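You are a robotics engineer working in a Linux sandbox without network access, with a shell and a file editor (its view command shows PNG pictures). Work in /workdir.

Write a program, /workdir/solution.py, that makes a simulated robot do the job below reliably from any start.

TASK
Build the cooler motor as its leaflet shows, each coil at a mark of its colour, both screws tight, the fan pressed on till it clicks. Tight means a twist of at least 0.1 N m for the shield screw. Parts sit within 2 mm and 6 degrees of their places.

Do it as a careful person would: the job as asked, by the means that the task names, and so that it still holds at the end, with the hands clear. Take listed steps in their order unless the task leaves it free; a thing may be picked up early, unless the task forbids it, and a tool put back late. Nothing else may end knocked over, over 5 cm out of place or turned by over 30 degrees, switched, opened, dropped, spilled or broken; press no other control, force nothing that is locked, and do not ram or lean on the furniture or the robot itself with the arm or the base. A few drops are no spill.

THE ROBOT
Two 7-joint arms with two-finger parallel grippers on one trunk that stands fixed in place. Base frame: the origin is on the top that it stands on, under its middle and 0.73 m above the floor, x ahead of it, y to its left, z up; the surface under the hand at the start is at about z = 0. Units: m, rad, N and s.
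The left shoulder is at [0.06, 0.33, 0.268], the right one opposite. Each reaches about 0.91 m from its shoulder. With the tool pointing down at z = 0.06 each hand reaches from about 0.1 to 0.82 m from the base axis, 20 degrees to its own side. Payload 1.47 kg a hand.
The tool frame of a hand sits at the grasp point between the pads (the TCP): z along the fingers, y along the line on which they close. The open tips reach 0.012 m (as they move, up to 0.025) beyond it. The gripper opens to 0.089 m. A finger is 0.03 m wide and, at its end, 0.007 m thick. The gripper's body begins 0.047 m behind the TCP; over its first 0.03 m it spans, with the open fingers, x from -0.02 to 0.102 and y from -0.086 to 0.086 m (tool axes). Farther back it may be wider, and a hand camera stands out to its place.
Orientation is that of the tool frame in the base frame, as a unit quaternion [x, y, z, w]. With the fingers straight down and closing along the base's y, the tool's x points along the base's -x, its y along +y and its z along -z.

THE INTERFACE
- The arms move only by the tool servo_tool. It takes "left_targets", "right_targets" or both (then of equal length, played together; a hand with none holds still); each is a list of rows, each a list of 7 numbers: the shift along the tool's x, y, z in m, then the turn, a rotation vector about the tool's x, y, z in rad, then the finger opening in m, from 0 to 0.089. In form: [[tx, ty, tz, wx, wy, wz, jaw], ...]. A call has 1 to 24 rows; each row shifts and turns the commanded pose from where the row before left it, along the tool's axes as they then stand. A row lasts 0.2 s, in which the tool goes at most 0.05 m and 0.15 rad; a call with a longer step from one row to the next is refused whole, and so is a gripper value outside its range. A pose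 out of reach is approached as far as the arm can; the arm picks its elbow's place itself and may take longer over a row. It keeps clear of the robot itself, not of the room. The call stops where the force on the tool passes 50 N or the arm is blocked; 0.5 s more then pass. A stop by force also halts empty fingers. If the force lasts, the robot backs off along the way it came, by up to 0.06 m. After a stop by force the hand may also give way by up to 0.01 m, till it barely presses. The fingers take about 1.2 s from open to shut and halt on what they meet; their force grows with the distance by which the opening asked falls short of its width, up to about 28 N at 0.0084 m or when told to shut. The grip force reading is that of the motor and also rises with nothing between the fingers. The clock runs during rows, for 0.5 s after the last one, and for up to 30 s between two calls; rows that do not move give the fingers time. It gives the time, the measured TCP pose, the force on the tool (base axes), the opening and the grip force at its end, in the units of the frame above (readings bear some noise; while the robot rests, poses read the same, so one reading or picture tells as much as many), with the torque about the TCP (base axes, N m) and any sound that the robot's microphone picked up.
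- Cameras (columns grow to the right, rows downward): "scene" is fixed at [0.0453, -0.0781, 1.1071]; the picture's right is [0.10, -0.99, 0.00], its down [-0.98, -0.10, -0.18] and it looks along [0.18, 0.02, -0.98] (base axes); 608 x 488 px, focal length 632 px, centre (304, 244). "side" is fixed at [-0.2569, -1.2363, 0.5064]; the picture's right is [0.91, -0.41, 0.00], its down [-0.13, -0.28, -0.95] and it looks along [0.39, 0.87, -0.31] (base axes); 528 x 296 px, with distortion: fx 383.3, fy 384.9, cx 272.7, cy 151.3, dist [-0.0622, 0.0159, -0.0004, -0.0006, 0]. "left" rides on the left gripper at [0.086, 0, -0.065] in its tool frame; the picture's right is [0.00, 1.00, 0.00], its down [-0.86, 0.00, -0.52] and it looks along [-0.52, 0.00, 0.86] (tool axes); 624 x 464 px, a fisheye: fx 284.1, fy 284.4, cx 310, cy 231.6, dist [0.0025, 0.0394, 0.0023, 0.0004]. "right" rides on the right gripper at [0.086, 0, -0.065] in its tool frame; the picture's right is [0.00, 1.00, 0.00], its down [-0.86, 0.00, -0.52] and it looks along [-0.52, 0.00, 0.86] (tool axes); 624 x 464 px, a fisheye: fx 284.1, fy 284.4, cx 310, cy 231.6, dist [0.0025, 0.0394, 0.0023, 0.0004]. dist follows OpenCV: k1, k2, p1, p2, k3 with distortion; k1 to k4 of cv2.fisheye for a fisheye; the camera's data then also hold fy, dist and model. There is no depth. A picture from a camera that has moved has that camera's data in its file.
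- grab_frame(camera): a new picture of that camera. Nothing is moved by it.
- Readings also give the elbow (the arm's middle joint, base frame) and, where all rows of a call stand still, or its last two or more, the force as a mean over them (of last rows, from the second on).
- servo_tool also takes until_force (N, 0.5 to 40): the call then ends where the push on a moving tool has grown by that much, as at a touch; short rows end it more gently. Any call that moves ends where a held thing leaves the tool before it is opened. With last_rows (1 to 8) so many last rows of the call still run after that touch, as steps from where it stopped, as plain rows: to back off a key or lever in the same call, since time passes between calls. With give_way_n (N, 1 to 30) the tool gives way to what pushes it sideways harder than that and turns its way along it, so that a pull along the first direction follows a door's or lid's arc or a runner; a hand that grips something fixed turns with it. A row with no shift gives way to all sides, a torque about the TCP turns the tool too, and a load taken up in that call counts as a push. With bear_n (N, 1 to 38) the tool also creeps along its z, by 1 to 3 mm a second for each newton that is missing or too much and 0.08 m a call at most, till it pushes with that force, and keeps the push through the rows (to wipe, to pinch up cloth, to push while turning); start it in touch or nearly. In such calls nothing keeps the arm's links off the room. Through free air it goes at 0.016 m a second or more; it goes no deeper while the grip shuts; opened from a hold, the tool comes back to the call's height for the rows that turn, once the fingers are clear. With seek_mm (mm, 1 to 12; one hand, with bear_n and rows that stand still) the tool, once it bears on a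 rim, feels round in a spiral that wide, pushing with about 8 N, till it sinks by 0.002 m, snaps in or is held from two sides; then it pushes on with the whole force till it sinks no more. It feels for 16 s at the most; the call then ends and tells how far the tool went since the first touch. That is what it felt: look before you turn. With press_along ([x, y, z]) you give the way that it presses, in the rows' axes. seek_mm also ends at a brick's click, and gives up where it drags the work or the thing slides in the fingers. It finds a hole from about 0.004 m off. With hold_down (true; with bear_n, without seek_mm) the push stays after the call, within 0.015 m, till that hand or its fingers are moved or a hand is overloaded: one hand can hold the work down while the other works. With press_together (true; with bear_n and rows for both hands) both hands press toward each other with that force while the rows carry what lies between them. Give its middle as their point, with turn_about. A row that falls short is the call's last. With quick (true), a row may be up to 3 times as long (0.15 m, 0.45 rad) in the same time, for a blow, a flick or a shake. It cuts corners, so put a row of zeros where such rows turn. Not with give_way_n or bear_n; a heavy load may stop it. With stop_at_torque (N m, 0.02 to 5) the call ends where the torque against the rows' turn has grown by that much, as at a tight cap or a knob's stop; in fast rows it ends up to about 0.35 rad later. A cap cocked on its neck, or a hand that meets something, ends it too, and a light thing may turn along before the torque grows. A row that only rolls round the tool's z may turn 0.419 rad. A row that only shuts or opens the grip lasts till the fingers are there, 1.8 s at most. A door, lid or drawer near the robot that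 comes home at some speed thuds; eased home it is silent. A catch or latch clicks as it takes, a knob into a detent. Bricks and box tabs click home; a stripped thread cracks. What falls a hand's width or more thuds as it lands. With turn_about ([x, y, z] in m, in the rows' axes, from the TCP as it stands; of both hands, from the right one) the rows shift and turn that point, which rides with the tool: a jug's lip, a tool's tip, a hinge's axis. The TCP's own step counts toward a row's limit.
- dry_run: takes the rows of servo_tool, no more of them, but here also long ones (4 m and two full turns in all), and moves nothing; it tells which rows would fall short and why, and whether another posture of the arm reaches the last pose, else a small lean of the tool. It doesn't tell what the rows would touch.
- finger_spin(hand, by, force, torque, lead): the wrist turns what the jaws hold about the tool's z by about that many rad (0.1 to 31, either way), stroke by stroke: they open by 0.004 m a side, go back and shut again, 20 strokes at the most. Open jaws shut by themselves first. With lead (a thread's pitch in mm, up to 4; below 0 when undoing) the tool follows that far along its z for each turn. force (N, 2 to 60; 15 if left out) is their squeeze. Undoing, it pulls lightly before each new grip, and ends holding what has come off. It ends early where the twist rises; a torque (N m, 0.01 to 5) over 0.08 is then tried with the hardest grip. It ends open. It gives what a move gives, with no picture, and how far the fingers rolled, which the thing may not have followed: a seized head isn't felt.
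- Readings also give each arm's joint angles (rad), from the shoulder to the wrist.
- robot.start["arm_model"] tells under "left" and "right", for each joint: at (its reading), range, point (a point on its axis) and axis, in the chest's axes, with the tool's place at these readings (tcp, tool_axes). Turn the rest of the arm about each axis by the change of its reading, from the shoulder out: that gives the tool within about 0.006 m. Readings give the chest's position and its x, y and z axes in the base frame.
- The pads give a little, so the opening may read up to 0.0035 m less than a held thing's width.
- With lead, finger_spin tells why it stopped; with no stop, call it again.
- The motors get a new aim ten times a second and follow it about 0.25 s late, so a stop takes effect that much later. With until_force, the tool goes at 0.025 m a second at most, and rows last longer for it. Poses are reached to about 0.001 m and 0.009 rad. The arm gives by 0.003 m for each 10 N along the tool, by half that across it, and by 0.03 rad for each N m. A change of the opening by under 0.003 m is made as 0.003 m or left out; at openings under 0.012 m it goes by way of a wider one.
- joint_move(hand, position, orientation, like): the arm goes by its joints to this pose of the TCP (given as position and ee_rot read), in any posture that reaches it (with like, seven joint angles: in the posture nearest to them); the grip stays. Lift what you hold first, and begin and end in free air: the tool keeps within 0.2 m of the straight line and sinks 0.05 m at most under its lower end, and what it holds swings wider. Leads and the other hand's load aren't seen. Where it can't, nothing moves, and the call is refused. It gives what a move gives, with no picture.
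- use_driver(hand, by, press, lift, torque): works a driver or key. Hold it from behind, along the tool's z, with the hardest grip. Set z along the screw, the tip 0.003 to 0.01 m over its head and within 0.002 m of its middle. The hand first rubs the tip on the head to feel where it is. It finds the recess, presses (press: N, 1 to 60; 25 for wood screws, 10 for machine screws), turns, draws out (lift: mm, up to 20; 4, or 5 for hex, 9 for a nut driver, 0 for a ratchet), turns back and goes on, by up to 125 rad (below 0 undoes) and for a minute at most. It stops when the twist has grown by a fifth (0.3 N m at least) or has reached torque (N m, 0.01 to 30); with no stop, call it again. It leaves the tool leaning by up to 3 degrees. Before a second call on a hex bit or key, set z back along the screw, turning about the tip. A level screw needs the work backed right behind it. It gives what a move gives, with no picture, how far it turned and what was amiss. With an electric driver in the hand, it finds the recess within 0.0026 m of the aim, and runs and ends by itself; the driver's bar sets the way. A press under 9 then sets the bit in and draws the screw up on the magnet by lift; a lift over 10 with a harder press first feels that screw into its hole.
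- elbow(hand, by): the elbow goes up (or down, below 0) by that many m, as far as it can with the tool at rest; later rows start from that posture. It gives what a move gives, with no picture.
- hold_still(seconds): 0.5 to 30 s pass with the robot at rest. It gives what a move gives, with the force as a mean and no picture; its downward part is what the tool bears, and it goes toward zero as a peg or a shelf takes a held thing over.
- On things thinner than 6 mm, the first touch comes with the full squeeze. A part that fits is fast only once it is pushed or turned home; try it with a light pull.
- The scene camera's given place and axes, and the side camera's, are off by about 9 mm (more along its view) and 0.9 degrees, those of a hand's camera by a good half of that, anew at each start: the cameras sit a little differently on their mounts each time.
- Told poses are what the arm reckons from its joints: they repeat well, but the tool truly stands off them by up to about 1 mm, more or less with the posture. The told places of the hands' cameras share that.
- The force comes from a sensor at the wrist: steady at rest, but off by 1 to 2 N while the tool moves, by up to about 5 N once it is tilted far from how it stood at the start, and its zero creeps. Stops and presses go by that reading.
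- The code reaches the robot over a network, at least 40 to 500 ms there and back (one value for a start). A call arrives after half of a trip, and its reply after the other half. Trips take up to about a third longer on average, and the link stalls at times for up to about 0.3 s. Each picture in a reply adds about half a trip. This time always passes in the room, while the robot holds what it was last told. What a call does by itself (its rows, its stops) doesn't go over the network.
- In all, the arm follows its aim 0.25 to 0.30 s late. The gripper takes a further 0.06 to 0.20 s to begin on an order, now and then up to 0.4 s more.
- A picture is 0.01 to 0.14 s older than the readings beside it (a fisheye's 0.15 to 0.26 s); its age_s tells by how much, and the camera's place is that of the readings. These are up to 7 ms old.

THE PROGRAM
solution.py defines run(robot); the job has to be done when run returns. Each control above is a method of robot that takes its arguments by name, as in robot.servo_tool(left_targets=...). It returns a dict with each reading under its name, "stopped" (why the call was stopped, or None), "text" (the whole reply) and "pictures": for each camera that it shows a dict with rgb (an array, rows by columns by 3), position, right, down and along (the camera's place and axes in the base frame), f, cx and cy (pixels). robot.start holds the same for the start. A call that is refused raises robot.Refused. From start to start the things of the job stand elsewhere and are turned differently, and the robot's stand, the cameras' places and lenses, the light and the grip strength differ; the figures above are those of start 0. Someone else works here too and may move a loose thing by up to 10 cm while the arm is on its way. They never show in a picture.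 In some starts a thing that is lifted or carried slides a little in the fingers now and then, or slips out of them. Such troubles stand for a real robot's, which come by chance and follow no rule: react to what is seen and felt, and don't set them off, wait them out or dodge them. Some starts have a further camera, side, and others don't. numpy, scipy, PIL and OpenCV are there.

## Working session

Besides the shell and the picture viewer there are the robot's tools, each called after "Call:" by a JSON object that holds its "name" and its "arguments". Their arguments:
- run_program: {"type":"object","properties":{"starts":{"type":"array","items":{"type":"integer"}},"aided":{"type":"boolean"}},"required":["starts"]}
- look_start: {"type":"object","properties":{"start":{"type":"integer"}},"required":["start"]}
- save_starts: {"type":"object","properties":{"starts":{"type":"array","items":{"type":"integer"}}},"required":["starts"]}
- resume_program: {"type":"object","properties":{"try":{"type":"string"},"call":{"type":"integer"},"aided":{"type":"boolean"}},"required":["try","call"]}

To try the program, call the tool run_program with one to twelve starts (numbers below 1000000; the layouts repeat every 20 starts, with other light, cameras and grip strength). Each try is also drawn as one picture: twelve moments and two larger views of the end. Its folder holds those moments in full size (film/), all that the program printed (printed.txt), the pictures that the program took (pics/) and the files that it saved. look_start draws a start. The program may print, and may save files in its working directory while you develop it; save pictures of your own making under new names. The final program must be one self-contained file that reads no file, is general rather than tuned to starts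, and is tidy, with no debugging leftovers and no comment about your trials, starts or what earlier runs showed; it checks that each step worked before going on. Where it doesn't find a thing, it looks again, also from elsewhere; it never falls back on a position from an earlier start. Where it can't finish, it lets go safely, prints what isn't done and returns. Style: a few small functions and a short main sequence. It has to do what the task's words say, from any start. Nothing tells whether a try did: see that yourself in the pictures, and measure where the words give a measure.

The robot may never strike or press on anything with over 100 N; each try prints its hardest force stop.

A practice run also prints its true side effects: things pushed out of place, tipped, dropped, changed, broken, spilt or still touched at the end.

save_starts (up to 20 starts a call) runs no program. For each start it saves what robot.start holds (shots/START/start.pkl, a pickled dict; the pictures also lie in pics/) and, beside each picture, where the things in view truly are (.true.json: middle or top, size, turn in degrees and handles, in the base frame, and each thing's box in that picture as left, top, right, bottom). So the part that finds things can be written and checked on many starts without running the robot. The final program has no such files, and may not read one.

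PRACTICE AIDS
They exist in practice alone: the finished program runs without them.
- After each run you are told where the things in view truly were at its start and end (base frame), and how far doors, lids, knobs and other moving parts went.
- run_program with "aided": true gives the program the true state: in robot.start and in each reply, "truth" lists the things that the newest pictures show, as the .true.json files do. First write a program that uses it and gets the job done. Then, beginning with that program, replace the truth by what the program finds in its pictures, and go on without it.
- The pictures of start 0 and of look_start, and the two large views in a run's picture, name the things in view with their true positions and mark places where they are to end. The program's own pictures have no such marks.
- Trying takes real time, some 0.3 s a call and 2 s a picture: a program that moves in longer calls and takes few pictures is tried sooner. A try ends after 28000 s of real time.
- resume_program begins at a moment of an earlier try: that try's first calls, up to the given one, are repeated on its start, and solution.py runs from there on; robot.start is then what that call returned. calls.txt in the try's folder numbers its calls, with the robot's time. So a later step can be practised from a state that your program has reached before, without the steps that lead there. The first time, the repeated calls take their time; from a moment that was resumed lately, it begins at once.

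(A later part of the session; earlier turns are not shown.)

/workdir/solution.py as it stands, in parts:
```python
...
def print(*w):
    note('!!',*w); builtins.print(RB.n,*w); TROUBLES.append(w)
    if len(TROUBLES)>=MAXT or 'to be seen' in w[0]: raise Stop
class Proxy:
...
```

```bash
cd /workdir; cat src/f_moves.py src/g_handling.py
```

```text
# ---------------------------------------------------------------- getting about

SAFE_HEIGHT = 0.12


def raised(tool, outline, height=SAFE_HEIGHT):
    """The pose, lifted till the outline is that high."""
    return shift(z=max(height - (outline @ tool[2, :3]).min() - tool[2, 3], 0)) @ tool


def forearm_is_free(bench, arm, postures):
    pivots = arm.chain(np.array(postures))[1]
    line = np.linspace(pivots[:, 3], pivots[:, 4], 10).reshape(-1, 3)
    return all(clearance(thing.kind.solids, thing.at, line, 0.06) > 0.055 for thing in bench.of(LEAFLET) + bench.stands[:1])


def leeway(bench, arm, tools, gap):
    """For each pose: how far it keeps outside of what the robot forbids round the columns of its arms."""
    def distance(points, base):
        places = tools[:, :2, :3] @ np.transpose(points) + tools[:, :2, 3:]
        return np.linalg.norm(places - base[:2, None], axis=1).min(1)
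    pads = [(-0.004, side * (gap / 2 + 0.003), 0.003) for side in (1, -1)]
    body = [(0, 0, 0), (0.07, 0, -0.08), (0, 0, -0.25)]
    return np.minimum(distance(pads, arm.base + (0.016, 0, 0)) - 0.08, distance(body, bench.other(arm).base) - 0.215)


def best_tool(bench, arm, tools, gap, load=(), but=None, extra=0.0, margin=0.0003):
    """(cost, index) of the handiest of these poses that the arm reaches from above, its fingers `gap` apart,
    carrying the points `load`, and with that margin between the hand and all things."""
    tools, hand = np.array(tools), gripper_skin(round(gap / MM))
    outline, spare = np.array([*hand, *load]), leeway(bench, arm, tools, gap)
    lowest = (hand @ tools[:, 2, :3].T).min(0) + tools[:, 2, 3]
    usable = np.flatnonzero((tools[:, 2, 2] < -0.5) & (np.abs(tools[:, 2, 1]) < 0.24) & (lowest > -0.0015) & (spare > 0))
    best = np.inf, None
    if not len(usable):
        return best
    angles, costs = arm.postures([*tools[usable], *(raised(tool, outline) for tool in tools[usable])])
    low, high = np.split(angles, 2)
    costs = costs.reshape(2, -1).sum(0) + (extra + 10 * np.abs(tools[:, 2, 1]) + 300 * np.maximum(0.008 - spare, 0))[usable]
    costs[np.abs(low - high).max(1) > 1.5] = np.inf
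    for row in np.argsort(costs):
        if costs[row] >= best[0]:
            break
        room = bench.room(tools[usable[row]], hand, but)
        if room > margin and forearm_is_free(bench, arm, [low[row], high[row]]):
            best = min(best, (costs[row] + 0.004 / (room + 0.001), usable[row]))
    return best


def way_is_free(bench, arm, stops):
    """Whether the hand keeps clear of all things as the joints go evenly through these postures."""
    outline = arm.outline()[::3]
    margin = min(0.012, *(bench.room(tool, outline, arm.held) - 0.002 for tool in arm.chain(np.array(stops))[0][[0, -1]]))
    postures = np.concatenate([np.linspace(a, b, 14)[1:-1] for a, b in zip(stops, stops[1:])])
    return forearm_is_free(bench, arm, postures) and all(
        carried(tool, outline)[:, 2].min() > 0.05 and bench.room(tool, outline, arm.held) > margin
        for tool in arm.chain(postures)[0])


def lift(arm, height=SAFE_HEIGHT):
    way = raised(arm.aim, arm.outline(), height)[2, 3] - arm.aim[2, 3]
    if way > 0.003:
        arm.rise(way)


def swing(bench, arm, tool):
    """Lifts the hand and takes it to a pose in free air, if need be by a higher way nearer to its base."""
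    for start, (share, height) in product((SAFE_HEIGHT, 0.25), ((None, 0), (1, 0.17), (0.85, 0.22), (0.7, 0.3), (1.2, 0.3))):
        lift(arm, start)
        tools = [tool]
        if share:
            middle = arm.chain((arm.angles + arm.postures(tools)[0]) / 2)[0][0]
            middle[:2, 3] = arm.base[:2] + share * (middle[:2, 3] - arm.base[:2])
            tools.insert(0, raised(middle, arm.outline(), height))
        angles, costs = arm.postures(tools)
        if np.isfinite(costs).all() and way_is_free(bench, arm, [arm.angles, *angles]) and all(map(arm.jump, tools, angles)):
            return
    raise Trouble(f"the {arm.side} arm finds no way")


def park(bench, arm):
    """Takes the hand high up and out to its own side."""
    if not arm.parked:
        y = min(1.7 * arm.base[1], bench.area[1][1] + 0.05)
        swing(bench, arm, tool_down((0.32 if abs(y) < 0.5 else 0.24, y, 0.42), np.sign(y) * 30))
        arm.parked = True


def travel(bench, arm, tool):
    park(bench, bench.other(arm))
    swing(bench, arm, tool)


def look_over(bench, arm, tool, place):
    """Takes the hand above a pose, its camera as nearly over the place as still shows it; gives the view."""
    outline = arm.outline()
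    high = raised(tool, outline, max(SAFE_HEIGHT, place[2] + 0.05))
    aside = (place - (high @ arm.mount)[:3, 3]) * (1, 1, 0)
    tools = np.array([shift(*aside * share) @ high for share in (0, 0.2, 0.4, 0.7, 1)])
    (angles, costs), cameras = arm.postures(tools), tools @ arm.mount
    good = ((costs < costs[0] + 0.5) & (np.abs(angles - angles[0]).max(1) < 1) & (leeway(bench, arm, tools, arm.gap) > 0.004)
            & ((unit(place - cameras[:, :3, 3]) * cameras[:, :3, 2]).sum(1) > 0.84))
    travel(bench, arm, [high, *(tool for tool in tools[good] if bench.room(tool, outline, arm.held) > 0.015)][-1])
    return bench.look(arm)


def come_down(arm, tool):
    """Goes level to above the pose and warily down to it."""
    arm.slide(shift(z=max(arm.aim[2, 3] - tool[2, 3], 0)) @ tool)
    arm.slide(tool, force=5)


def viewpoints(arm, place, distance, pitches):
    """Tool poses from which the camera looks at the place."""
    ahead = carried(arm.mount, (0, 0, distance))
    tools = [tool_down((0, 0, 0), angle, pitch) for pitch in pitches for angle in turns(30)]
    return [shift(*(place - carried(tool, ahead))) @ tool for tool in tools]


def look_at(bench, places, distance):
    """Views of these places, each by the arm that gets there best."""
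    hand, rounds, views = gripper_skin(round(OPEN / MM)), [], []
    for place in places:
        options = []
        for arm in bench.arms:
            if not arm.held:
                tools = [raised(tool, hand) for tool in viewpoints(arm, place, distance, (22, 5, 40))]
                cost, index = best_tool(bench, arm, tools, OPEN, extra=np.repeat((0, 1, 1), 12), margin=0.025)
                options.append((cost + 0.3 * arm.parked + length(place - arm.base), arm, tools[index or 0]))
        rounds.append(min(options, key=lambda option: option[0]))
    for cost, arm, tool in sorted(rounds, key=lambda option: (option[1].parked, option[1].side)):
        if np.isfinite(cost):
            arm.grip(OPEN)
            try:
                travel(bench, arm, tool)
            except Trouble:
                continue
            views.append(bench.look(arm))
    return views


def grid(area, spacing):
    """Places that cover the area, row after row."""
    xs, ys = (low + (high - low) * (np.arange(count) + 0.5) / count
              for low, high in area for count in [round((high - low) / spacing)])
    return [np.array([x, y, 0.0]) for row, y in enumerate(ys) for x in xs[::-1 if row % 2 else 1]]


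def calibrate(bench, arm):
    """Finds how the hand's camera truly sits, from the housing's marks seen from several sides."""
    housing, hand = bench.part(HOUSING), arm.outline()
    marks = [(turn("z", angle) @ shift(MARK_RADIUS, 0, 0.0212))[:3, 3] for angle in turns(45)]
    tools = [tool @ shift(y=aside) for distance in (0.2, 0.27) for aside in (0, 0.04, -0.04)
             for tool in viewpoints(arm, housing.place, distance, (0, 20, 35))]
    angles, costs = arm.postures(tools)
    usable = [index for index in np.flatnonzero((costs < costs.min() + 1.5) & (leeway(bench, arm, np.array(tools), OPEN) > 0))
              if carried(tools[index], hand)[:, 2].min() > 0.11 and bench.room(tools[index], hand[::4]) > 0.025]
    traits = np.array([[*carried(inverse(tools[index]), housing.place) / 0.1, *tools[index][:2, 1]] for index in usable])
    chosen = [0]
    for _ in range(5):
        chosen.append(np.linalg.norm(traits[:, None] - traits[chosen], axis=2).min(1).argmax())
    views, seen = [], []
    for index in sorted((usable[number] for number in chosen), key=lambda index: angles[index, 6]):
        travel(bench, arm, tools[index])
        view = bench.look(arm)
        at = best_poses(HOUSING, [housing.at @ turn("z", angle) for angle in range(-12, 13, 4)], [view], 0.03)[0]
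        for _ in range(2):
            at = refine(HOUSING, at, [view], (8, 8, 10, 1, 1, 4))[0]
        views.append(view)
        seen.append(view.project(carried(at, marks)))

    def errors(guess):
        arm.offset[:] = guess[:6]
        at = nudged(housing.at, np.r_[guess[6:8], 0, 0, 0, guess[8]])
        return np.r_[np.ravel([view.project(carried(at, marks)) for view in views]) - np.ravel(seen), 30 * guess[:6]]

    fit = least_squares(errors, np.zeros(9), loss="soft_l1", f_scale=0.5, x_scale=0.01)
    misfit = np.median(np.abs(errors(fit.x)))
    note("calibrated", arm.side, fit.x.round(4), round(misfit, 2), np.abs(errors(fit.x)[:-6]).reshape(len(views), -1).mean(1).round(2))
    housing.at = nudged(housing.at, np.r_[fit.x[6:8], 0, 0, 0, fit.x[8]])
    if misfit > 1:
        raise Trouble(f"the {arm.side} camera's pictures disagree")
    return views


def persist(action, bench, *arguments, tries=3):
    """Repeats an action that runs into trouble, each time from a safe height."""
    for left in reversed(range(tries)):
        try:
            for arm in bench.arms:
                lift(arm)
            return action(bench, *arguments)
        except Trouble as trouble:
            print(f"{trouble}; trying again" if left else trouble)
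            if not left:
                raise


def read_marks(bench, views):
    """Notes which of the housing's marks are red and which yellow."""
    for angle in turns(45):
        mark = (bench.motor @ turn("z", angle) @ shift(MARK_RADIUS, 0, MARK_HEIGHT))[None, None, :3, 3]
        kind = max(bench.marks, key=lambda kind: sum(view.votes(kind.key, view.pixels(mark)) for view in views))
        bench.marks[kind].append(angle)


def survey(bench):
    """Finds the housing, measures the cameras on it and looks over the bench around it."""
    views = [bench.look(arm, bench.robot.start) for arm in bench.arms]
    bench.place_leaflet(views)
    bench.search([HOUSING], views, bench.area)
    if not bench.of(HOUSING):
        views = look_at(bench, grid(((0.2, 0.5), bench.area[1]), 0.3), 0.35)
        bench.place_leaflet(views)
        bench.search([HOUSING], views, bench.area)
    if not bench.of(HOUSING):
        raise Trouble("the housing is not to be seen")
    housing = bench.of(HOUSING)[0]
    housing.fitted = True
    bench.area = (-0.02, housing.place[0] + 0.3), (housing.place[1] - 0.56, housing.place[1] + 0.56)
    close = [view for arm in bench.arms for view in persist(calibrate, bench, arm)]
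    read_marks(bench, close)
    bench.place_leaflet(views + close)
    views = close + look_at(bench, grid(bench.area, 0.23), 0.28)
    bench.place_leaflet(views)
    bench.search(KINDS, views, bench.area)


def find(bench, kind):
    """The loose things of a kind. Looks for what has gone from its place, in ever wider rounds."""
    for gone in [thing for thing in bench.things if not thing.score]:
        bench.things.remove(gone)
        known, middle = len(bench.things), gone.place * (1, 1, 0)
        for reach, spacing in ((0.1, 0.1), (0.22, 0.15)):
            if len(bench.things) == known:
                views = look_at(bench, grid(square(middle, reach), spacing), 0.24)
                bench.search([gone.kind], views, square(middle, reach + 0.08), on_top=True)
        for thing in bench.things[known:]:
            thing.tried = gone.tried
    for spacing, distance in ((0.23, 0.3), (0.16, 0.22)):
        if all(thing.fitted for thing in bench.of(kind)):
            bench.search(KINDS, look_at(bench, grid(bench.area, spacing), distance), bench.area, on_top=spacing < 0.2)
    loose = [thing for thing in bench.of(kind) if not thing.fitted]
    if not loose:
        raise Trouble(f"no {kind.name} is to be seen")
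    return loose


# ---------------------------------------------------------------- taking things and laying them down

def holds(height, width, depth, headings=(0,), leans=(0,), offsets=(0,), cost=0.0, frame=UPRIGHT, spare=SPARE):
    """Ways to pinch a thing at a height on its axis; that point lies `depth` behind the fingertips and
    one of the `offsets` beside the pads' middle (mm, degrees)."""
    return [Hold(frame @ shift(z=height * MM) @ turn("z", angle) @ turn("x", 180) @ turn("y", lean)
                 @ shift(offset * MM, 0, depth * MM - finger_reach(width * MM)), width * MM,
                 cost + min(abs(lean), 45) / 18 + abs(offset) / 14, min(width * MM + spare, OPEN))
            for angle, lean, offset in product(headings, leans, offsets)]


def corner_holds(height, width, headings=(0,)):
    """Holds by the lower corner of leaning fingers, or by the edge of upright ones."""
    return [hold for side, cost in ((1, 0.4), (-1, 0.9))
            for hold in holds(height, width, 2.5, headings, side * np.array((0, 12, 24, 35, 46)), [side * 11], cost)]


def far_holds(height, width):
    """Holds that get at a ring close to the arm's own column, which wide open fingers come nearer to."""
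    return holds(height, width, 1, (0, 7), [-35], [-8.5], 1.5, spare=OPEN)


ANY_LEAN, ANY_OFFSET = (-90, -65, -45, -33, -20, 0, 20, 33, 45, 65, 90), (0, -11, 11)
COIL_HOLDS = holds(16.5, 16.8, 3.4, (90, 270), frame=shift(x=-0.0011))
HOLDS = {  # these serve to fit the thing
    WASHER: holds(0, 26, 3.5) + corner_holds(0, 26) + holds(0, 26, 1.2, cost=2),
    BEARING: holds(2, 26, 3.5) + corner_holds(2.5, 26),
    RED_COIL: COIL_HOLDS, YELLOW_COIL: COIL_HOLDS,
    ROTOR: holds(13, 10, 6, leans=range(-45, 46, 15)) + holds(36, 8, 3, leans=both(45), cost=2),
    SPACER: holds(0, 16, 3.5) + corner_holds(1.5, 16),
    SHIELD: holds(10, 38, 3, turns(20, 180)) + corner_holds(11.5, 38, turns(60, 180)),
    SCREW: holds(10, 11, 3.3, leans=[-31], offsets=[11.3]),
    SLINGER: holds(0, 26, 2) + corner_holds(2, 26),
    FAN: holds(6, 24, 5, (0, 30)) + corner_holds(6, 24),
    DRIVER: holds(-14, 27.5, 10, leans=[90])}
COIL_SHIFTS = (holds(3, 26, 6, (90, 270), ANY_LEAN) + holds(3, 26, 6, (0, 180), ANY_LEAN, cost=1)
               + holds(0, 26, 3, turns(90), (-57, -33, 33, 57), both(10), cost=0.5)
               + holds(0, 40, 3, (0, 180), range(-135, 136, 15), cost=2, frame=turn("x", 90)))
SHIFTING_HOLDS = {  # these serve only to move it to a better spot
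    RED_COIL: COIL_SHIFTS, YELLOW_COIL: COIL_SHIFTS,
    ROTOR: (holds(-20, 44, 8, leans=(-120, -90, -62, 62, 90, 120), cost=0.5)
            + holds(13, 10, 6, leans=(-90, -62, 62, 90), cost=1)),
    BEARING: far_holds(1.5, 26), SPACER: far_holds(1, 16), SLINGER: far_holds(2.3, 26),
    SCREW: (holds(10, 11, 4, leans=both(81), offsets=ANY_OFFSET)
            + holds(10, 11, 3, leans=(-111, -51, 51, 111), offsets=both(11), cost=0.5)
            + holds(-4, 6, 2.5, leans=(-135, -81, 81, 135), offsets=both(11), cost=1.5)
            + holds(0, 24, 2, (0, 180), offsets=ANY_OFFSET, cost=3, frame=turn("x", 90))),
    DRIVER: holds(-14, 27.5, 10, leans=[-90]) + holds(-14, 27.5, 4, leans=(-115, -65, 65, 115), cost=2)}


def handiest(bench, arm, thing, poses, hold):
    """(cost, pose): the one of these poses of the thing, or of their twins, at which the arm best has that hold."""
    poses = [at @ twin for at in poses for twin in thing.kind.twins]
    tools = [at @ hold.tool for at in poses]
    again = [sum(np.abs(tool - tried).max() < 0.3 for tried in thing.tried) for tool in tools]
    load = carried(inverse(hold.tool), thing.kind.corners)
    cost, index = best_tool(bench, arm, tools, hold.opening, load, thing, extra=0.7 * np.array(again))
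    return cost, poses[index or 0]


def best_move(bench, thing, start, goals, choice):
    """(arm, hold, the twin of `start` to which the hold refers) for taking the thing to one of its goals,
    which are listed by arm; None if none of the holds in `choice` will do."""
    least, move = np.inf, None
    for hold, arm in product(sorted(choice, key=lambda hold: hold.cost), goals):
        if hold.cost + 0.3 < least:
            cost, twin = handiest(bench, arm, thing, [start], hold)
            cost += hold.cost + 0.2 * arm.parked
            if cost < least:
                cost += handiest(bench, arm, thing, goals[arm], hold)[0]
            if cost < least:
                least, move = cost, (arm, hold, twin)
    note("move", thing.kind.name, round(least, 1), move and (move[0].side, round(move[1].cost, 1)))
    return move


def where_to(bench, arm, poses):
    """The handiest of these poses for the held thing; None if the arm has it at none of them."""
    cost, at = handiest(bench, arm, arm.held, poses, arm.hold())
    return at if np.isfinite(cost) else None


def track_held(arm, view, freedom=None, kind=None):
    """Corrects the held thing's pose in the tool: it may have slid, and the driver may have swung between the pads."""
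    freedom = freedom or ((0.3, 0.5, 1.5, 1, 3, 1) if arm.held.kind is DRIVER else (0.05, 0.4, 1, 0.3, 0.05, 1))
    bare = View(view.picture, view.tool, arm.gap, arm.offset)
    at = refine(kind or arm.held.kind, view.tool @ arm.grasp, [bare], freedom, axes=view.tool[:3, :3])[0]
    note("held", arm.held.kind.name, (step_between(arm.grasp, inverse(view.tool) @ at) * (1e3, 1e3, 1e3, 57, 57, 57)).round(1))
    arm.held.at, arm.grasp = at, inverse(view.tool) @ at


def close_on(arm, thing, hold):
    arm.grip(0)
    note("gap", round(arm.gap * 1e3, 1), hold.width * 1e3)
    if not hold.width - 0.0045 < arm.gap < hold.width + 0.002:
        arm.grip(max(arm.gap, hold.width) + SPARE)
        raise Trouble(f"the fingers did not close on the {thing.kind.name} as they should")
    arm.held, arm.grasp = thing, inverse(hold.tool)
    arm.grasp[[0, 2], 3] = carried(inverse(arm.tool), thing.place)[[0, 2]]


def pick(bench, thing, arm, hold, twin):
    thing.at = twin
    thing.tried += (twin @ hold.tool,)
    arm.grip(hold.opening)
    views = [look_over(bench, arm, thing.at @ hold.tool, thing.place)]
    bench.confirm(thing, views)
    come_down(arm, raised(thing.at @ hold.tool, arm.outline(), thing.top + 0.02))
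    bench.confirm(thing, views + [bench.look(arm)])
    tool = thing.at @ hold.tool
    if bench.room(tool, arm.outline(), thing) < 0:
        raise Trouble(f"there is no room for the fingers at the {thing.kind.name}")
    arm.slide(raised(tool, arm.outline(), thing.top + 0.008), force=4)
    if arm.feel(tool, pace=0.002) > 0.0025:
        raise Trouble(f"the fingers met something at the {thing.kind.name}")
    close_on(arm, thing, hold)
    lift(arm)


def lay_down(bench, arm, at):
    """Sets the held thing on the bench in that pose."""
    thing = arm.held
    travel(bench, arm, raised(at @ inverse(arm.grasp), arm.outline()))
    track_held(arm, bench.look(arm))
    tool = at @ inverse(arm.grasp)
    arm.slide(raised(tool, arm.outline(), 0.06))
    arm.feel(shift(z=0.012) @ tool, pace=0.004)
    arm.feel(shift(z=-0.006) @ tool)
    if thing.kind.foot(thing.at) > 0.008:
        bench.stands.append(Thing(thing.kind, at, 1))
        raise Trouble(f"something is in the way of the {thing.kind.name}")
    arm.release()
    thing.at, thing.tried = at, ()
    lift(arm)


def free_poses(bench, thing, stance):
    """Spot by spot, the poses in which the thing would rest with room all round; first where both arms reach."""
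    points = skin(thing.kind.solids, 0.015)
    for spot in sorted(grid(((0.15, 0.51), (-0.36, 0.36)), 0.06), key=lambda spot: length(spot - (0.33, 0, 0))):
        choice = thing.kind.poses(spot, 0, stance)
        poses = [at for at in choice[::len(choice) // 13 + 1] if bench.room(at, points, thing) > 0.028]
        if poses:
            yield poses


def set_aside(bench, arm):
    for stance in range(len(arm.held.kind.stances)):
        for poses in free_poses(bench, arm.held, stance):
            at = where_to(bench, arm, poses)
            if at is not None:
                return lay_down(bench, arm, at)
    raise Trouble(f"there is no spot for the {arm.held.kind.name}")


def way_aside(bench, thing, goals=None):
    """(move, poses) that take a thing to a free spot, if possible so that one more move takes it to a goal,
    or at least sets it upright."""
    kind, choice = thing.kind, HOLDS[thing.kind] + SHIFTING_HOLDS.get(thing.kind, [])

    def ready(at):
        return not goals or best_move(bench, thing, at, goals, HOLDS[kind])

    def rightable(at):
        return not goals or best_move(bench, thing, at, dict.fromkeys(bench.arms, kind.poses(at[:3, 3])[::2]), choice)

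    for stance, helps in ((0, ready), (min(kind.stance_of(thing.at), ON_ITS_SIDE), rightable)):
        for poses in islice(free_poses(bench, thing, stance), 0, 12, 3):
            if best_move(bench, thing, thing.at, dict.fromkeys(bench.arms, poses), choice):
                poses = list(filter(helps, poses))
                move = poses and best_move(bench, thing, thing.at, dict.fromkeys(bench.arms, poses), choice)
                if move:
                    return move, poses
    return None


def hindrance(bench, thing):
    """The loose neighbour without which a hand would get at the thing, if there is one."""
    for other in sorted(bench.near(thing.place, 0.15, thing), key=lambda other: apart(other.at, thing.at)):
        if other.kind in HOLDS and not other.fitted:
            score, other.score = other.score, 0.0
            way, other.score = way_aside(bench, thing), score
            if way:
                return other
    return None


def shift_over(bench, thing, goals):
    """Moves a thing to a better spot, or else what keeps the hands from it."""
    moved, way = thing, way_aside(bench, thing, goals) or way_aside(bench, thing)
    if not way:
        moved = hindrance(bench, thing)
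        way = moved and way_aside(bench, moved)
    if not way:
        bench.lose(thing)
        raise Trouble(f"neither hand gets at the {thing.kind.name}")
    (arm, hold, twin), poses = way
    pick(bench, moved, arm, hold, twin)
    at = where_to(bench, arm, poses)
    return set_aside(bench, arm) if at is None else lay_down(bench, arm, at)


def fetch(bench, kind, goals):
    """Takes a thing of that kind so that it can be brought to one of the goals; gives the arm that has it."""
    things = sorted(find(bench, kind), key=lambda thing: 0.1 * len(thing.tried) - bench.merit(thing))
    for _ in range(4):
        for thing in things:
            move = best_move(bench, thing, thing.at, goals, HOLDS[kind])
            if move:
                pick(bench, thing, *move)
                return move[0]
        shift_over(bench, things[0], goals)
    raise Trouble(f"the {kind.name} cannot be taken the right way")


def holder(bench):
    return next((arm for arm in bench.arms if arm.held), None)
```

```bash
cd /workdir; cat src/h_fitting.py src/i_driving.py src/z_main.py
```

```text
# ---------------------------------------------------------------- fitting the parts

HARDEST_PUSH = 44  # N


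@dataclass
class Step:
    """A part's place in the motor (mm): the height of its middle, the height at which fingertips `gap` apart rest on
    it, and how far above its seat it is let go."""
    kind: Kind
    height: float
    felt: float
    gap: float = 0
    drop: float = 0.5

    def seats(self, bench):
        """The part's free seats, in the motor's frame."""
        radius, angles = ((COIL_RADIUS, bench.marks[self.kind]) if self.kind in bench.marks else
                          (LUG_RADIUS, (90, 270)) if self.kind is SCREW else (0, [0]))
        seats = [turn("z", angle) @ shift(radius, 0, self.height * MM) for angle in angles]
        fitted = [thing.place for thing in bench.of(self.kind) if thing.fitted]
        return [seat for seat in seats if all(length((bench.motor @ seat)[:3, 3] - place) > 0.01 for place in fitted)]


def motor_top(bench):
    return max(thing.top for thing in bench.things if thing.fitted)


def lower_in(arm, tool):
    """Lowers the held part till the tool is there, feeling round for the way where it sticks; True if it got there."""
    for _ in range(6):
        before = arm.tool[2, 3]
        arm.feel(shift(z=tool[2, 3] - 0.002 - arm.aim[2, 3]) @ arm.aim)
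        note("left", round((arm.tool - tool)[2, 3] * 1e3, 1), ((arm.tool - tool)[:2, 3] * 1e3).round(1))
        if arm.tool[2, 3] < tool[2, 3] + 0.0015:
            break
        if arm.tool[2, 3] > before - 0.001:
            if arm.tool[2, 3] < tool[2, 3] + 0.003:
                break
            reply = arm.bear(DOWN, 6, seek_mm=3)
            note("seek", reply["stopped"], ((arm.tool - tool)[:3, 3] * 1e3).round(1))
    return arm.tool[2, 3] < tool[2, 3] + 0.0045


def insert(bench, arm, step, seat):
    """Brings the held part over its seat and lowers it in."""
    def tool():
        return shift(z=step.drop * MM) @ bench.motor @ seat @ inverse(arm.grasp)

    views = [look_over(bench, arm, tool(), bench.lead.place)]
    for gap in (0.012, 0.004):
        bench.track_motor(views)
        track_held(arm, views[-1])
        come_down(arm, raised(tool(), arm.outline(), motor_top(bench) + gap))
        views += [bench.look(arm)] if len(views) < 2 else []
    arm.held.tried += (tool(),)
    if not lower_in(arm, tool()):
        lift(arm)
        name = arm.held.kind.name
        set_aside(bench, arm)
        raise Trouble(f"the {name} would not go in")


def snap_on(arm):
    """Presses down, harder and harder, till a click is heard."""
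    idle = arm.push
    for _ in range(20):
        if arm.clicked or arm.push - idle > HARDEST_PUSH:
            break
        arm.feel(shift(z=-0.002) @ arm.aim, force=None, pace=0.0007)
        note("push", round(arm.push - idle, 1), arm.clicked)


def press_home(bench, arm, step, place):
    """Presses on a part with the fingertips; gives how far it stands above its seat."""
    tool = tool_down((*place[:2], step.felt * MM + finger_reach(step.gap * MM)), heading(arm.aim[:3, 0]))
    clear = max(motor_top(bench), step.felt * MM) + 0.015
    lift(arm, clear)
    arm.slide(raised(tool, arm.outline(), clear))
    arm.grip(step.gap * MM)
    arm.feel(shift(z=0.008) @ tool, pace=0.003)
    for force in (3, 8):
        arm.feel(shift(z=-0.004 - 0.0004 * force) @ tool, force, pace=0.0008)
        note("proud", round((arm.tool[2, 3] - tool[2, 3]) * 1e3, 1))
        if arm.tool[2, 3] < tool[2, 3] + 0.001:
            break
    if step.kind is FAN and abs(arm.tool[2, 3] - tool[2, 3]) < 0.005:
        snap_on(arm)
    proud = arm.tool[2, 3] - tool[2, 3]
    lift(arm, clear + 0.01)
    return proud


def take_back(bench, arm, thing, hold):
    """Takes a part out of the motor again."""
    tool = thing.at @ hold.tool
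    arm.grip(hold.opening)
    come_down(arm, raised(tool, arm.outline(), max(motor_top(bench), thing.top) + 0.004))
    arm.feel(tool)
    close_on(arm, thing, hold)
    lift(arm)


def fit(bench, step):
    """Fits one part and checks by touch that it sits."""
    def goals():
        return [shift(z=step.drop * MM) @ bench.motor @ seat for seat in step.seats(bench)]

    arm = holder(bench) or fetch(bench, step.kind, dict.fromkeys(bench.arms, goals()))
    thing, goal = arm.held, where_to(bench, arm, goals())
    if goal is None:
        set_aside(bench, arm)
        raise Trouble(f"the {step.kind.name} has to be taken another way")
    seat = inverse(bench.motor) @ shift(z=-step.drop * MM) @ goal
    arm.clicked = False
    insert(bench, arm, step, seat)
    hold = arm.hold()
    arm.release()
    thing.at = bench.motor @ seat
    proud = press_home(bench, arm, step, thing.place)
    if not (arm.clicked if step.kind is FAN else -0.0025 < proud < 0.002):
        thing.at, thing.score = shift(z=proud) @ thing.at, 0.0
        if proud > -0.0025:
            take_back(bench, arm, thing, hold)
            thing.score = 1.0
        raise Trouble(f"the {step.kind.name} stands {proud / MM:.1f} mm off its seat")
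    if step.kind is SHIELD:
        arm.grip(0.05)
        at = bench.track(thing, [bench.look(arm)], (1.5, 1.5, 0.1, 0.01, 0.01, 3))
        if at is None or length(step_between(thing.at, at)[3:]) > 0.03:
            raise Trouble("the shield's lugs are not over the screw holes")
        thing.at = at
    thing.fitted = True


# ---------------------------------------------------------------- the screwdriver

SIDE_HOLD, END_HOLD = HOLDS[DRIVER][0], holds(-60, 32, 13, leans=(180,))[0]
TIP, TIGHT_HEAD = np.array([0, 0, 0.102]), 0.054


def meeting(arm):
    """The driver's pose for passing it between this arm, which has it from the side, and the other."""
    side = np.sign(arm.base[1])
    return tool_down((0.33, side * 0.11, 0.22), side * 90, -45) @ inverse(SIDE_HOLD.tool)


def from_behind(arm):
    """Whether the arm holds the driver along its fingers."""
    return arm.grasp[2, 2] > 0.7


def hand_over(bench, giver):
    """Passes the driver to the other hand, which takes it from the side if the giver has it from behind, and back."""
    taker, thing, back = bench.other(giver), giver.held, from_behind(giver)
    at = meeting(taker if back else giver)
    behind = max((at @ twin @ END_HOLD.tool for twin in DRIVER.twins), key=lambda tool: tool[0, 0])
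    given, taken = (behind, at @ SIDE_HOLD.tool)[::1 if back else -1]
    hold = SIDE_HOLD if back else END_HOLD
    travel(bench, giver, given)
    track_held(giver, bench.look(giver), (3, 3, 3, 3, 3, 0.01) if back else (2, 0.3, 2, 1, 4, 1))
    giver.slide(DRIVER.nearest_twin(at, thing.at) @ inverse(giver.grasp))
    taker.grip(hold.width + 0.025)
    swing(bench, taker, taken @ shift(z=-0.1))
    try:
        giver.rows([np.zeros(6)])
        taker.slide(taken, force=5)
        thing.at = taken @ inverse(hold.tool)
        close_on(taker, thing, hold)
    except Trouble:
        taker.slide(taken @ shift(z=-0.1))
        raise
    giver.held = None
    giver.grip(0.06)
    giver.slide(giver.aim @ shift(z=-0.1))
    return taker


def tip_over(bench, arm, place, tip):
    """(cost, pose) of the handiest upright tool pose that has the point `tip` of the tool at that place."""
    tools = [tool_down(place, angle) @ shift(*-tip) for angle in turns(20)]
    cost, index = best_tool(bench, arm, tools, END_HOLD.width, [tip], arm.held)
    return cost, tools[index or 0]


def take_driver(bench):
    """Gets the driver into a hand that reaches both screws, held from behind; gives that arm."""
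    arm = holder(bench)
    if arm and from_behind(arm):
        return arm
    tip = carried(inverse(END_HOLD.tool), TIP)
    costs = {arm: max(tip_over(bench, arm, screw.place, tip)[0] for screw in bench.of(SCREW)) for arm in bench.arms}
    goals = {giver: [meeting(giver)] for giver in bench.arms if costs[bench.other(giver)] < min(costs.values()) + 1.5}
    if not goals:
        raise Trouble("neither hand reaches the screws with the driver")
    if arm and (arm not in goals or where_to(bench, arm, goals[arm]) is None):
        set_aside(bench, arm)
    return hand_over(bench, holder(bench) or fetch(bench, DRIVER, goals))


def tip_of(arm, tool):
    return carried(tool @ arm.grasp, TIP)


def gauge(bench, arm, screw):
    """Measures the driver in the hand: its length by touching the bench near the screw, its tip by sight."""
    spots = sorted(grid(square(screw.place, 0.16), 0.04), key=lambda spot: length(spot - screw.place))
    for spot in (spot for spot in spots if bench.room(shift(*spot), level_shifts(0.01, 3), arm.held) > 0.025):
        cost, tool = tip_over(bench, arm, spot, tip_of(arm, np.eye(4)))
        if cost < 4:
            break
    travel(bench, arm, raised(tool, arm.outline()))
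    come_down(arm, shift(z=0.025) @ tool)
    if arm.feel(shift(z=-0.02) @ tool) < 0.002:
        raise Trouble("the driver's tip did not meet the bench")
    note("driver longer by", round(tip_of(arm, arm.tool)[2] * 1e3, 1))
    arm.grasp = shift(z=tip_of(arm, arm.tool)[2]) @ arm.grasp
    arm.rise(0.03)
    view = bench.look(arm)
    for kind, freedom in ((DRIVER, 3), (DRIVER, 3), (BIT, 0.3)):
        track_held(arm, view, (1.5, 1.5, 0.01, freedom, freedom, 0.01), kind)


def aim(bench, arm, screw):
    """Sets the driver's tip just over the screw's head; gives the height at which it touched the head."""
    gauge(bench, arm, screw)
    tool = tip_over(bench, arm, screw.place, tip_of(arm, np.eye(4)))[1]
    views = [look_over(bench, arm, tool, bench.lead.place)]
    bench.track_motor(views)
    come_down(arm, shift(z=0.035) @ tool)
    views.append(bench.look(arm))
    bench.track_motor(views)
    for height in (0.02, 0.016):
        arm.slide(shift(*screw.place + (0, 0, height) - tip_of(arm, views[-1].tool)) @ arm.aim, force=3)
        views.append(bench.look(arm))
    if arm.feel(shift(*screw.place - tip_of(arm, views[-1].tool)) @ arm.aim) < 0.001:
        raise Trouble("the driver missed the screw")
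    touched = tip_of(arm, arm.tool)[2]
    note("touched", (tip_of(arm, arm.tool) * 1e3).round(1), (screw.place * 1e3).round(1))
    arm.rise(0.007)
    return touched


def tighten(bench, screw):
    """Drives a screw till the twist has grown, and checks that its head is down."""
    arm = take_driver(bench)
    aim(bench, arm, screw)
    for _ in range(8):
        stop = arm.read(bench.robot.use_driver(hand=arm.side, by=100, press=10, lift=4, torque=0.2))["stopped"]
        arm.aim = arm.tool
        note("driven", stop)
        if stop:
            break
    if "twist has grown" not in (stop or ""):
        raise Trouble(f"the screw is not tight yet ({stop})")
    if aim(bench, arm, screw) > TIGHT_HEAD + 0.001:
        raise Trouble("the screw's head is not down")


def return_driver(bench, home):
    """Lays the driver back where it lay."""
    poses = [shift(*aside) @ nudged(home, np.array([0, 0, 0, 0, 0, angle]))
             for aside in level_shifts(0.012, 2) for angle in (-0.15, 0, 0.15)]
    arm = holder(bench)
    if arm and from_behind(arm):
        arm = hand_over(bench, arm)
    if arm and where_to(bench, arm, poses) is None:
        set_aside(bench, arm)
    arm = holder(bench) or fetch(bench, DRIVER, dict.fromkeys(bench.arms, poses))
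    at = where_to(bench, arm, poses)
    if at is None:
        raise Trouble("the driver has to be taken another way")
    lay_down(bench, arm, at)


# ---------------------------------------------------------------- the job

BEFORE_SCREWING = [Step(WASHER, 6, 9.4, drop=9.5), Step(BEARING, 11, 13.8, drop=1.2),
                   *[Step(kind, 30, 49.4, drop=7.5) for kind in (RED_COIL, YELLOW_COIL) for _ in range(4)],
                   Step(ROTOR, 49.2, 90.8), Step(SPACER, 48.5, 53.3, gap=13), Step(BEARING, 57, 61.3, gap=14),
                   Step(SHIELD, 55, 68.2, gap=18), Step(SCREW, 48, 59.3, drop=1.5), Step(SCREW, 48, 59.3, drop=1.5)]
AFTER_SCREWING = [Step(SLINGER, 71, 74.1, gap=14), Step(FAN, 87, 96)]


def screw_down(bench):
    home = persist(find, bench, DRIVER)[0].at
    for screw in bench.of(SCREW):
        persist(tighten, bench, screw, tries=8)
    persist(return_driver, bench, home, tries=6)


def clear_away(bench):
    """Lays down what is still held and takes both hands out of the way."""
    for arm in bench.arms:
        if arm.held:
            set_aside(bench, arm)
    for arm in bench.arms:
        park(bench, arm)


def run(robot):
    bench = Bench(robot)
    jobs = ([("finding the parts", survey, 1, ())] + [(step.kind.name, fit, 8, [step]) for step in BEFORE_SCREWING]
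            + [("tightening the screws", screw_down, 1, ())] + [(step.kind.name, fit, 8, [step]) for step in AFTER_SCREWING])
    with suppress(Trouble):
        while jobs:
            name, action, tries, arguments = jobs[0]
            note("=====", name)
            persist(action, bench, *arguments, tries=tries)
            jobs.pop(0)
    with suppress(Trouble):
        persist(clear_away, bench)
    print("Not done: " + ", ".join(job[0] for job in jobs) if jobs else "The motor is built.")
```

```bash
cd /workdir; sed -i "s/'to be seen' in w\[0\]/'to be seen' in str(w[0])/" xdev.py; for s in 1 9 12 15 19; do echo "--- $s"; grep -n -i "screw" runs/032_start$s/log.txt | grep -v "move screw\|track \|held " | cut -c1-170 | head -24; done
```

```text
--- 1
19:  64 screw screw 15 [(0.528, -0.477, 0.59), (0.504, -0.334, 0.28), (0.535, 0.007, 0.43), (0.535, -0.02, 0.43), (0.381, -0.241, 0.22), (0.309, -0.343, 0.18)]
41:  64 screw [ 0.5283 -0.477   0.0048] -80 0.16 0.59
42:  64 screw [ 0.5037 -0.3339  0.0048] -176 0.16 0.28
327: 460 ===== screw
330: 464 confirm screw 0.38 [ 1.3 -3.5  7.2 96.4 20.2  3.3]
332: 464 !! the screw lies otherwise than it seemed; trying again
334: 467 confirm screw 0.48 [ 1.3  1.9  0.  -0.   0.  -5.8]
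336: 470 confirm screw 0.72 [ 0.  -1.1 -0.  -0.   0.   7.9]
355: 492 ===== screw
376: 496 confirm screw 0.7 [-1.1  7.1 -7.2 95.5 24.1  0.1]
378: 496 !! the screw lies otherwise than it seemed; trying again
391: 499 confirm screw 0.26 [-2.3  0.2 -0.   0.   0.   9.3]
393: 502 confirm screw 0.3 [  1.5  -2.9  -0.  132.2  66.8 -60.7]
395: 502 !! the screw lies otherwise than it seemed; trying again
397: 505 confirm screw 0.55 [   1.3    1.3    0.  -115.2  -47.9   93.6]
399: 505 !! the screw lies otherwise than it seemed; trying again
412: 507 confirm screw 0.27 [  1.7  -6.4   7.2 -95.9 -22.4  -3. ]
414: 507 !! the screw lies otherwise than it seemed; trying again
434: 510 confirm screw 0.73 [ -1.2   6.4  -7.2 -89.5 -41.2  -2. ]
436: 510 !! the screw lies otherwise than it seemed; trying again
438: 513 confirm screw 0.63 [ 1.  -1.2  0.   0.   0.   4.6]
440: 516 confirm screw 0.64 [-0.8  1.4 -0.  -0.  -0.  -0.6]
465: 541 ===== tightening the screws
530: 641 !! the screw is not tight yet (the bit has left its recess); trying again
--- 9
19:  58 screw screw 10 [(0.464, -0.292, 0.4), (0.415, -0.337, 0.24), (0.561, -0.157, -0.02), (0.521, -0.152, 0.25), (0.542, -0.155, 0.23), (0.495, -0.148, 0.52)]
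41:  58 screw [ 0.4643 -0.2924  0.0048] -40 0.16 0.4
42:  58 screw [ 0.4954 -0.1481  0.0048] 167 0.16 0.52
434: 536 ===== screw
437: 540 confirm screw 0.6 [-0.6 -0.7  0.   0.   0.   7.3]
439: 543 confirm screw 0.59 [ 0.6 -0.4  0.   0.   0.   0.5]
453: 565 ===== screw
480: 566 !! neither hand gets at the screw; trying again
481: 576 screw screw 13 [(0.399, -0.092, 0.41), (0.399, -0.265, 0.52), (0.679, -0.2, 0.06), (0.417, -0.335, 0.44)]
494: 580 confirm screw 0.67 [-3.9  4.5  0.   0.   0.   3.3]
496: 583 confirm screw 0.47 [  -0.   -10.5    0.   -18.2 -158.5  -20.5]
498: 583 !! the screw lies otherwise than it seemed; trying again
511: 588 confirm screw 0.39 [ -0.7  -1.7  -0.    2.2 147.7 -60.2]
513: 588 !! the screw lies otherwise than it seemed; trying again
526: 591 confirm screw 0.38 [   0.    -0.5   -4.    -3.4 -138.1   78.8]
528: 591 !! the screw lies otherwise than it seemed; trying again
541: 594 confirm screw 0.46 [ 0.6 -0.9  0.   0.  -0.   0.1]
543: 597 confirm screw 0.52 [  1.    4.9   0.    0.    0.  -10.7]
545: 597 !! there is no room for the fingers at the screw; trying again
558: 600 confirm screw 0.39 [-0.3 -3.1  4.  -0.  -0.  14.6]
560: 603 confirm screw 0.44 [ 1.3 -0.4 -4.  -0.  -0.  -5.2]
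563: 607 !! the fingers did not close on the screw as they should; trying again
576: 610 confirm screw 0.37 [-1.4  0.1  0.  -0.   0.  -0.7]
578: 613 confirm screw 0.39 [  0.4   1.6   4.    6.  137.6 -78.2]
--- 12
19:  59 screw screw 14 [(0.498, -0.05, 0.52), (0.385, -0.226, 0.59)]
41:  59 screw [ 0.3845 -0.2255  0.0048] 79 0.16 0.59
42:  59 screw [ 0.498  -0.0496  0.0048] -175 0.16 0.52
353: 502 ===== screw
368: 506 confirm screw 0.66 [ 1.1 -0.6  0.  -0.   0.  -1.5]
370: 509 confirm screw 0.66 [ 0.2  0.6 -0.   0.  -0.  -1.7]
377: 524 confirm screw 0.68 [-0.2 -0.3 -0.   0.  -0.   1.7]
379: 527 confirm screw 0.68 [-0.4 -0.6 -0.   0.  -0.  -1.7]
402: 552 ===== screw
416: 556 confirm screw 0.24 [ -7.6  -0.6   7.2   7.5 -98.2  -1.3]
418: 556 !! the screw lies otherwise than it seemed; trying again
438: 559 confirm screw 0.24 [ 8.1 -1.6 -7.2 16.1 97.2  3.1]
440: 559 !! the screw lies otherwise than it seemed; trying again
453: 562 confirm screw 0.46 [  3.2   3.4   0.    0.5 125.  -94. ]
455: 562 !! the screw lies otherwise than it seemed; trying again
468: 564 confirm screw 0.45 [  -2.    -1.5   -0.    11.1 -154.7   40.9]
470: 564 !! the screw lies otherwise than it seemed; trying again
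483: 566 confirm screw 0.51 [-0.4 -0.1 -0.  -0.   0.   3.7]
485: 569 confirm screw 0.66 [-1.8  0.7 -0.   0.  -0.  -3. ]
492: 583 confirm screw 0.65 [-2.8 -1.8 -0.   0.  -0.   7.6]
494: 586 confirm screw 0.68 [  0.7  -0.4  -0.    0.   -0.  -10.8]
498: 590 !! the screw slipped out; trying again
499: 599 screw screw 10 [(0.395, 0.049, 0.58)]
501: 603 confirm screw 0.45 [  0.1  -1.1  -0.   89.4 118.1 -60.7]
--- 15
19:  59 screw screw 12 [(0.388, -0.256, 0.4), (0.476, -0.167, 0.55), (0.351, -0.341, 0.19), (0.373, -0.135, 0.24), (0.384, -0.133, 0.23), (0.371, -0.378, -0.84)]
41:  59 screw [ 0.4755 -0.1671  0.0048] -17 0.16 0.55
42:  59 screw [ 0.3878 -0.2563  0.0048] -179 0.16 0.4
377: 512 ===== screw
392: 516 confirm screw 0.39 [ 3.9 -1.3  0.   0.  -0.   2.2]
394: 519 confirm screw 0.5 [-2.1 -0.2 -0.  -0.   0.  -1.2]
402: 533 confirm screw 0.61 [ -1.9   1.6  -0.  137.5  72.1  41.1]
404: 533 !! the screw lies otherwise than it seemed; trying again
418: 535 confirm screw 0.39 [-1.2  0.8  0.   0.   0.  -3.2]
420: 538 confirm screw 0.47 [   1.6   -1.8    0.  -148.7  -62.2    0.2]
422: 538 !! the screw lies otherwise than it seemed; trying again
425: 541 confirm screw 0.51 [ -0.5  -0.3  -0.  140.2  66.7 -41.1]
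427: 541 !! the screw lies otherwise than it seemed; trying again
441: 543 confirm screw 0.4 [-0.3 -2.7 -0.  -0.  -0.   2.2]
443: 546 confirm screw 0.53 [ 1.1  0.2 -0.   0.  -0.  -3.6]
450: 560 confirm screw 0.43 [ 0.4  1.2 -0.  -0.   0.   1.4]
452: 563 confirm screw 0.55 [-0.1 -0.2 -0.  -0.   0.  -0.9]
475: 587 ===== screw
489: 591 confirm screw 0.56 [   1.7    1.    -0.  -139.8  -77.2  -20.7]
491: 591 !! the screw lies otherwise than it seemed; trying again
493: 593 confirm screw 0.43 [-2.5 -0.8 -0.  -0.  -0.  -2.5]
495: 596 confirm screw 0.51 [  0.7   0.5  -0.  140.2  66.8  41.2]
497: 596 !! the screw lies otherwise than it seemed; trying again
510: 599 confirm screw 0.3 [-3.5 12.7  7.2 91.8 35.7 -3. ]
--- 19
19:  60 screw screw 16 [(0.405, -0.226, 0.41), (0.291, -0.128, 0.38), (0.536, 0.185, 0.43)]
41:  60 screw [ 0.4048 -0.2259  0.0048] 160 0.16 0.41
42:  60 screw [ 0.291  -0.1283  0.0048] -98 0.16 0.38
409: 552 ===== screw
412: 556 confirm screw 0.44 [ 2.   0.3  0.  -0.  -0.   8.5]
414: 559 confirm screw 0.31 [ -6.    3.4   7.2 -19.  -96.6   0.3]
416: 559 !! the screw lies otherwise than it seemed; trying again
418: 564 confirm screw 0.52 [-0.2 -0.4  0.   0.  -0.   0.7]
420: 567 confirm screw 0.57 [-0.3  0.1 -0.  -0.   0.   0.1]
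441: 590 ===== screw
462: 595 confirm screw 0.39 [ 4.4 -5.  -7.2 39.3 90.3  3.5]
464: 595 !! the screw lies otherwise than it seemed; trying again
466: 598 confirm screw 0.51 [ 0.8  1.1  0.   0.  -0.   4.3]
468: 601 confirm screw 0.32 [ -5.6   4.2   7.2 -29.1 -94.1  -0.6]
470: 601 !! the screw lies otherwise than it seemed; trying again
490: 605 confirm screw 0.48 [ 5.7 -4.4 -7.2 25.4 95.2  3.9]
492: 605 !! the screw lies otherwise than it seemed; trying again
494: 609 confirm screw 0.54 [ -0.    0.6  -0.   39.6 142.8  60.7]
496: 609 !! the screw lies otherwise than it seemed; trying again
518: 612 confirm screw 0.33 [0.3 0.4 0.  0.  0.  1. ]
520: 615 confirm screw 0.49 [  -0.6   -1.4   -0.   -54.4 -137.3   60.2]
522: 615 !! the screw lies otherwise than it seemed; trying again
524: 620 confirm screw 0.32 [ 4.   0.   0.  -0.  -0.   2.3]
526: 623 confirm screw 0.55 [-3.4  0.4  0.  -0.  -0.   6.7]
```

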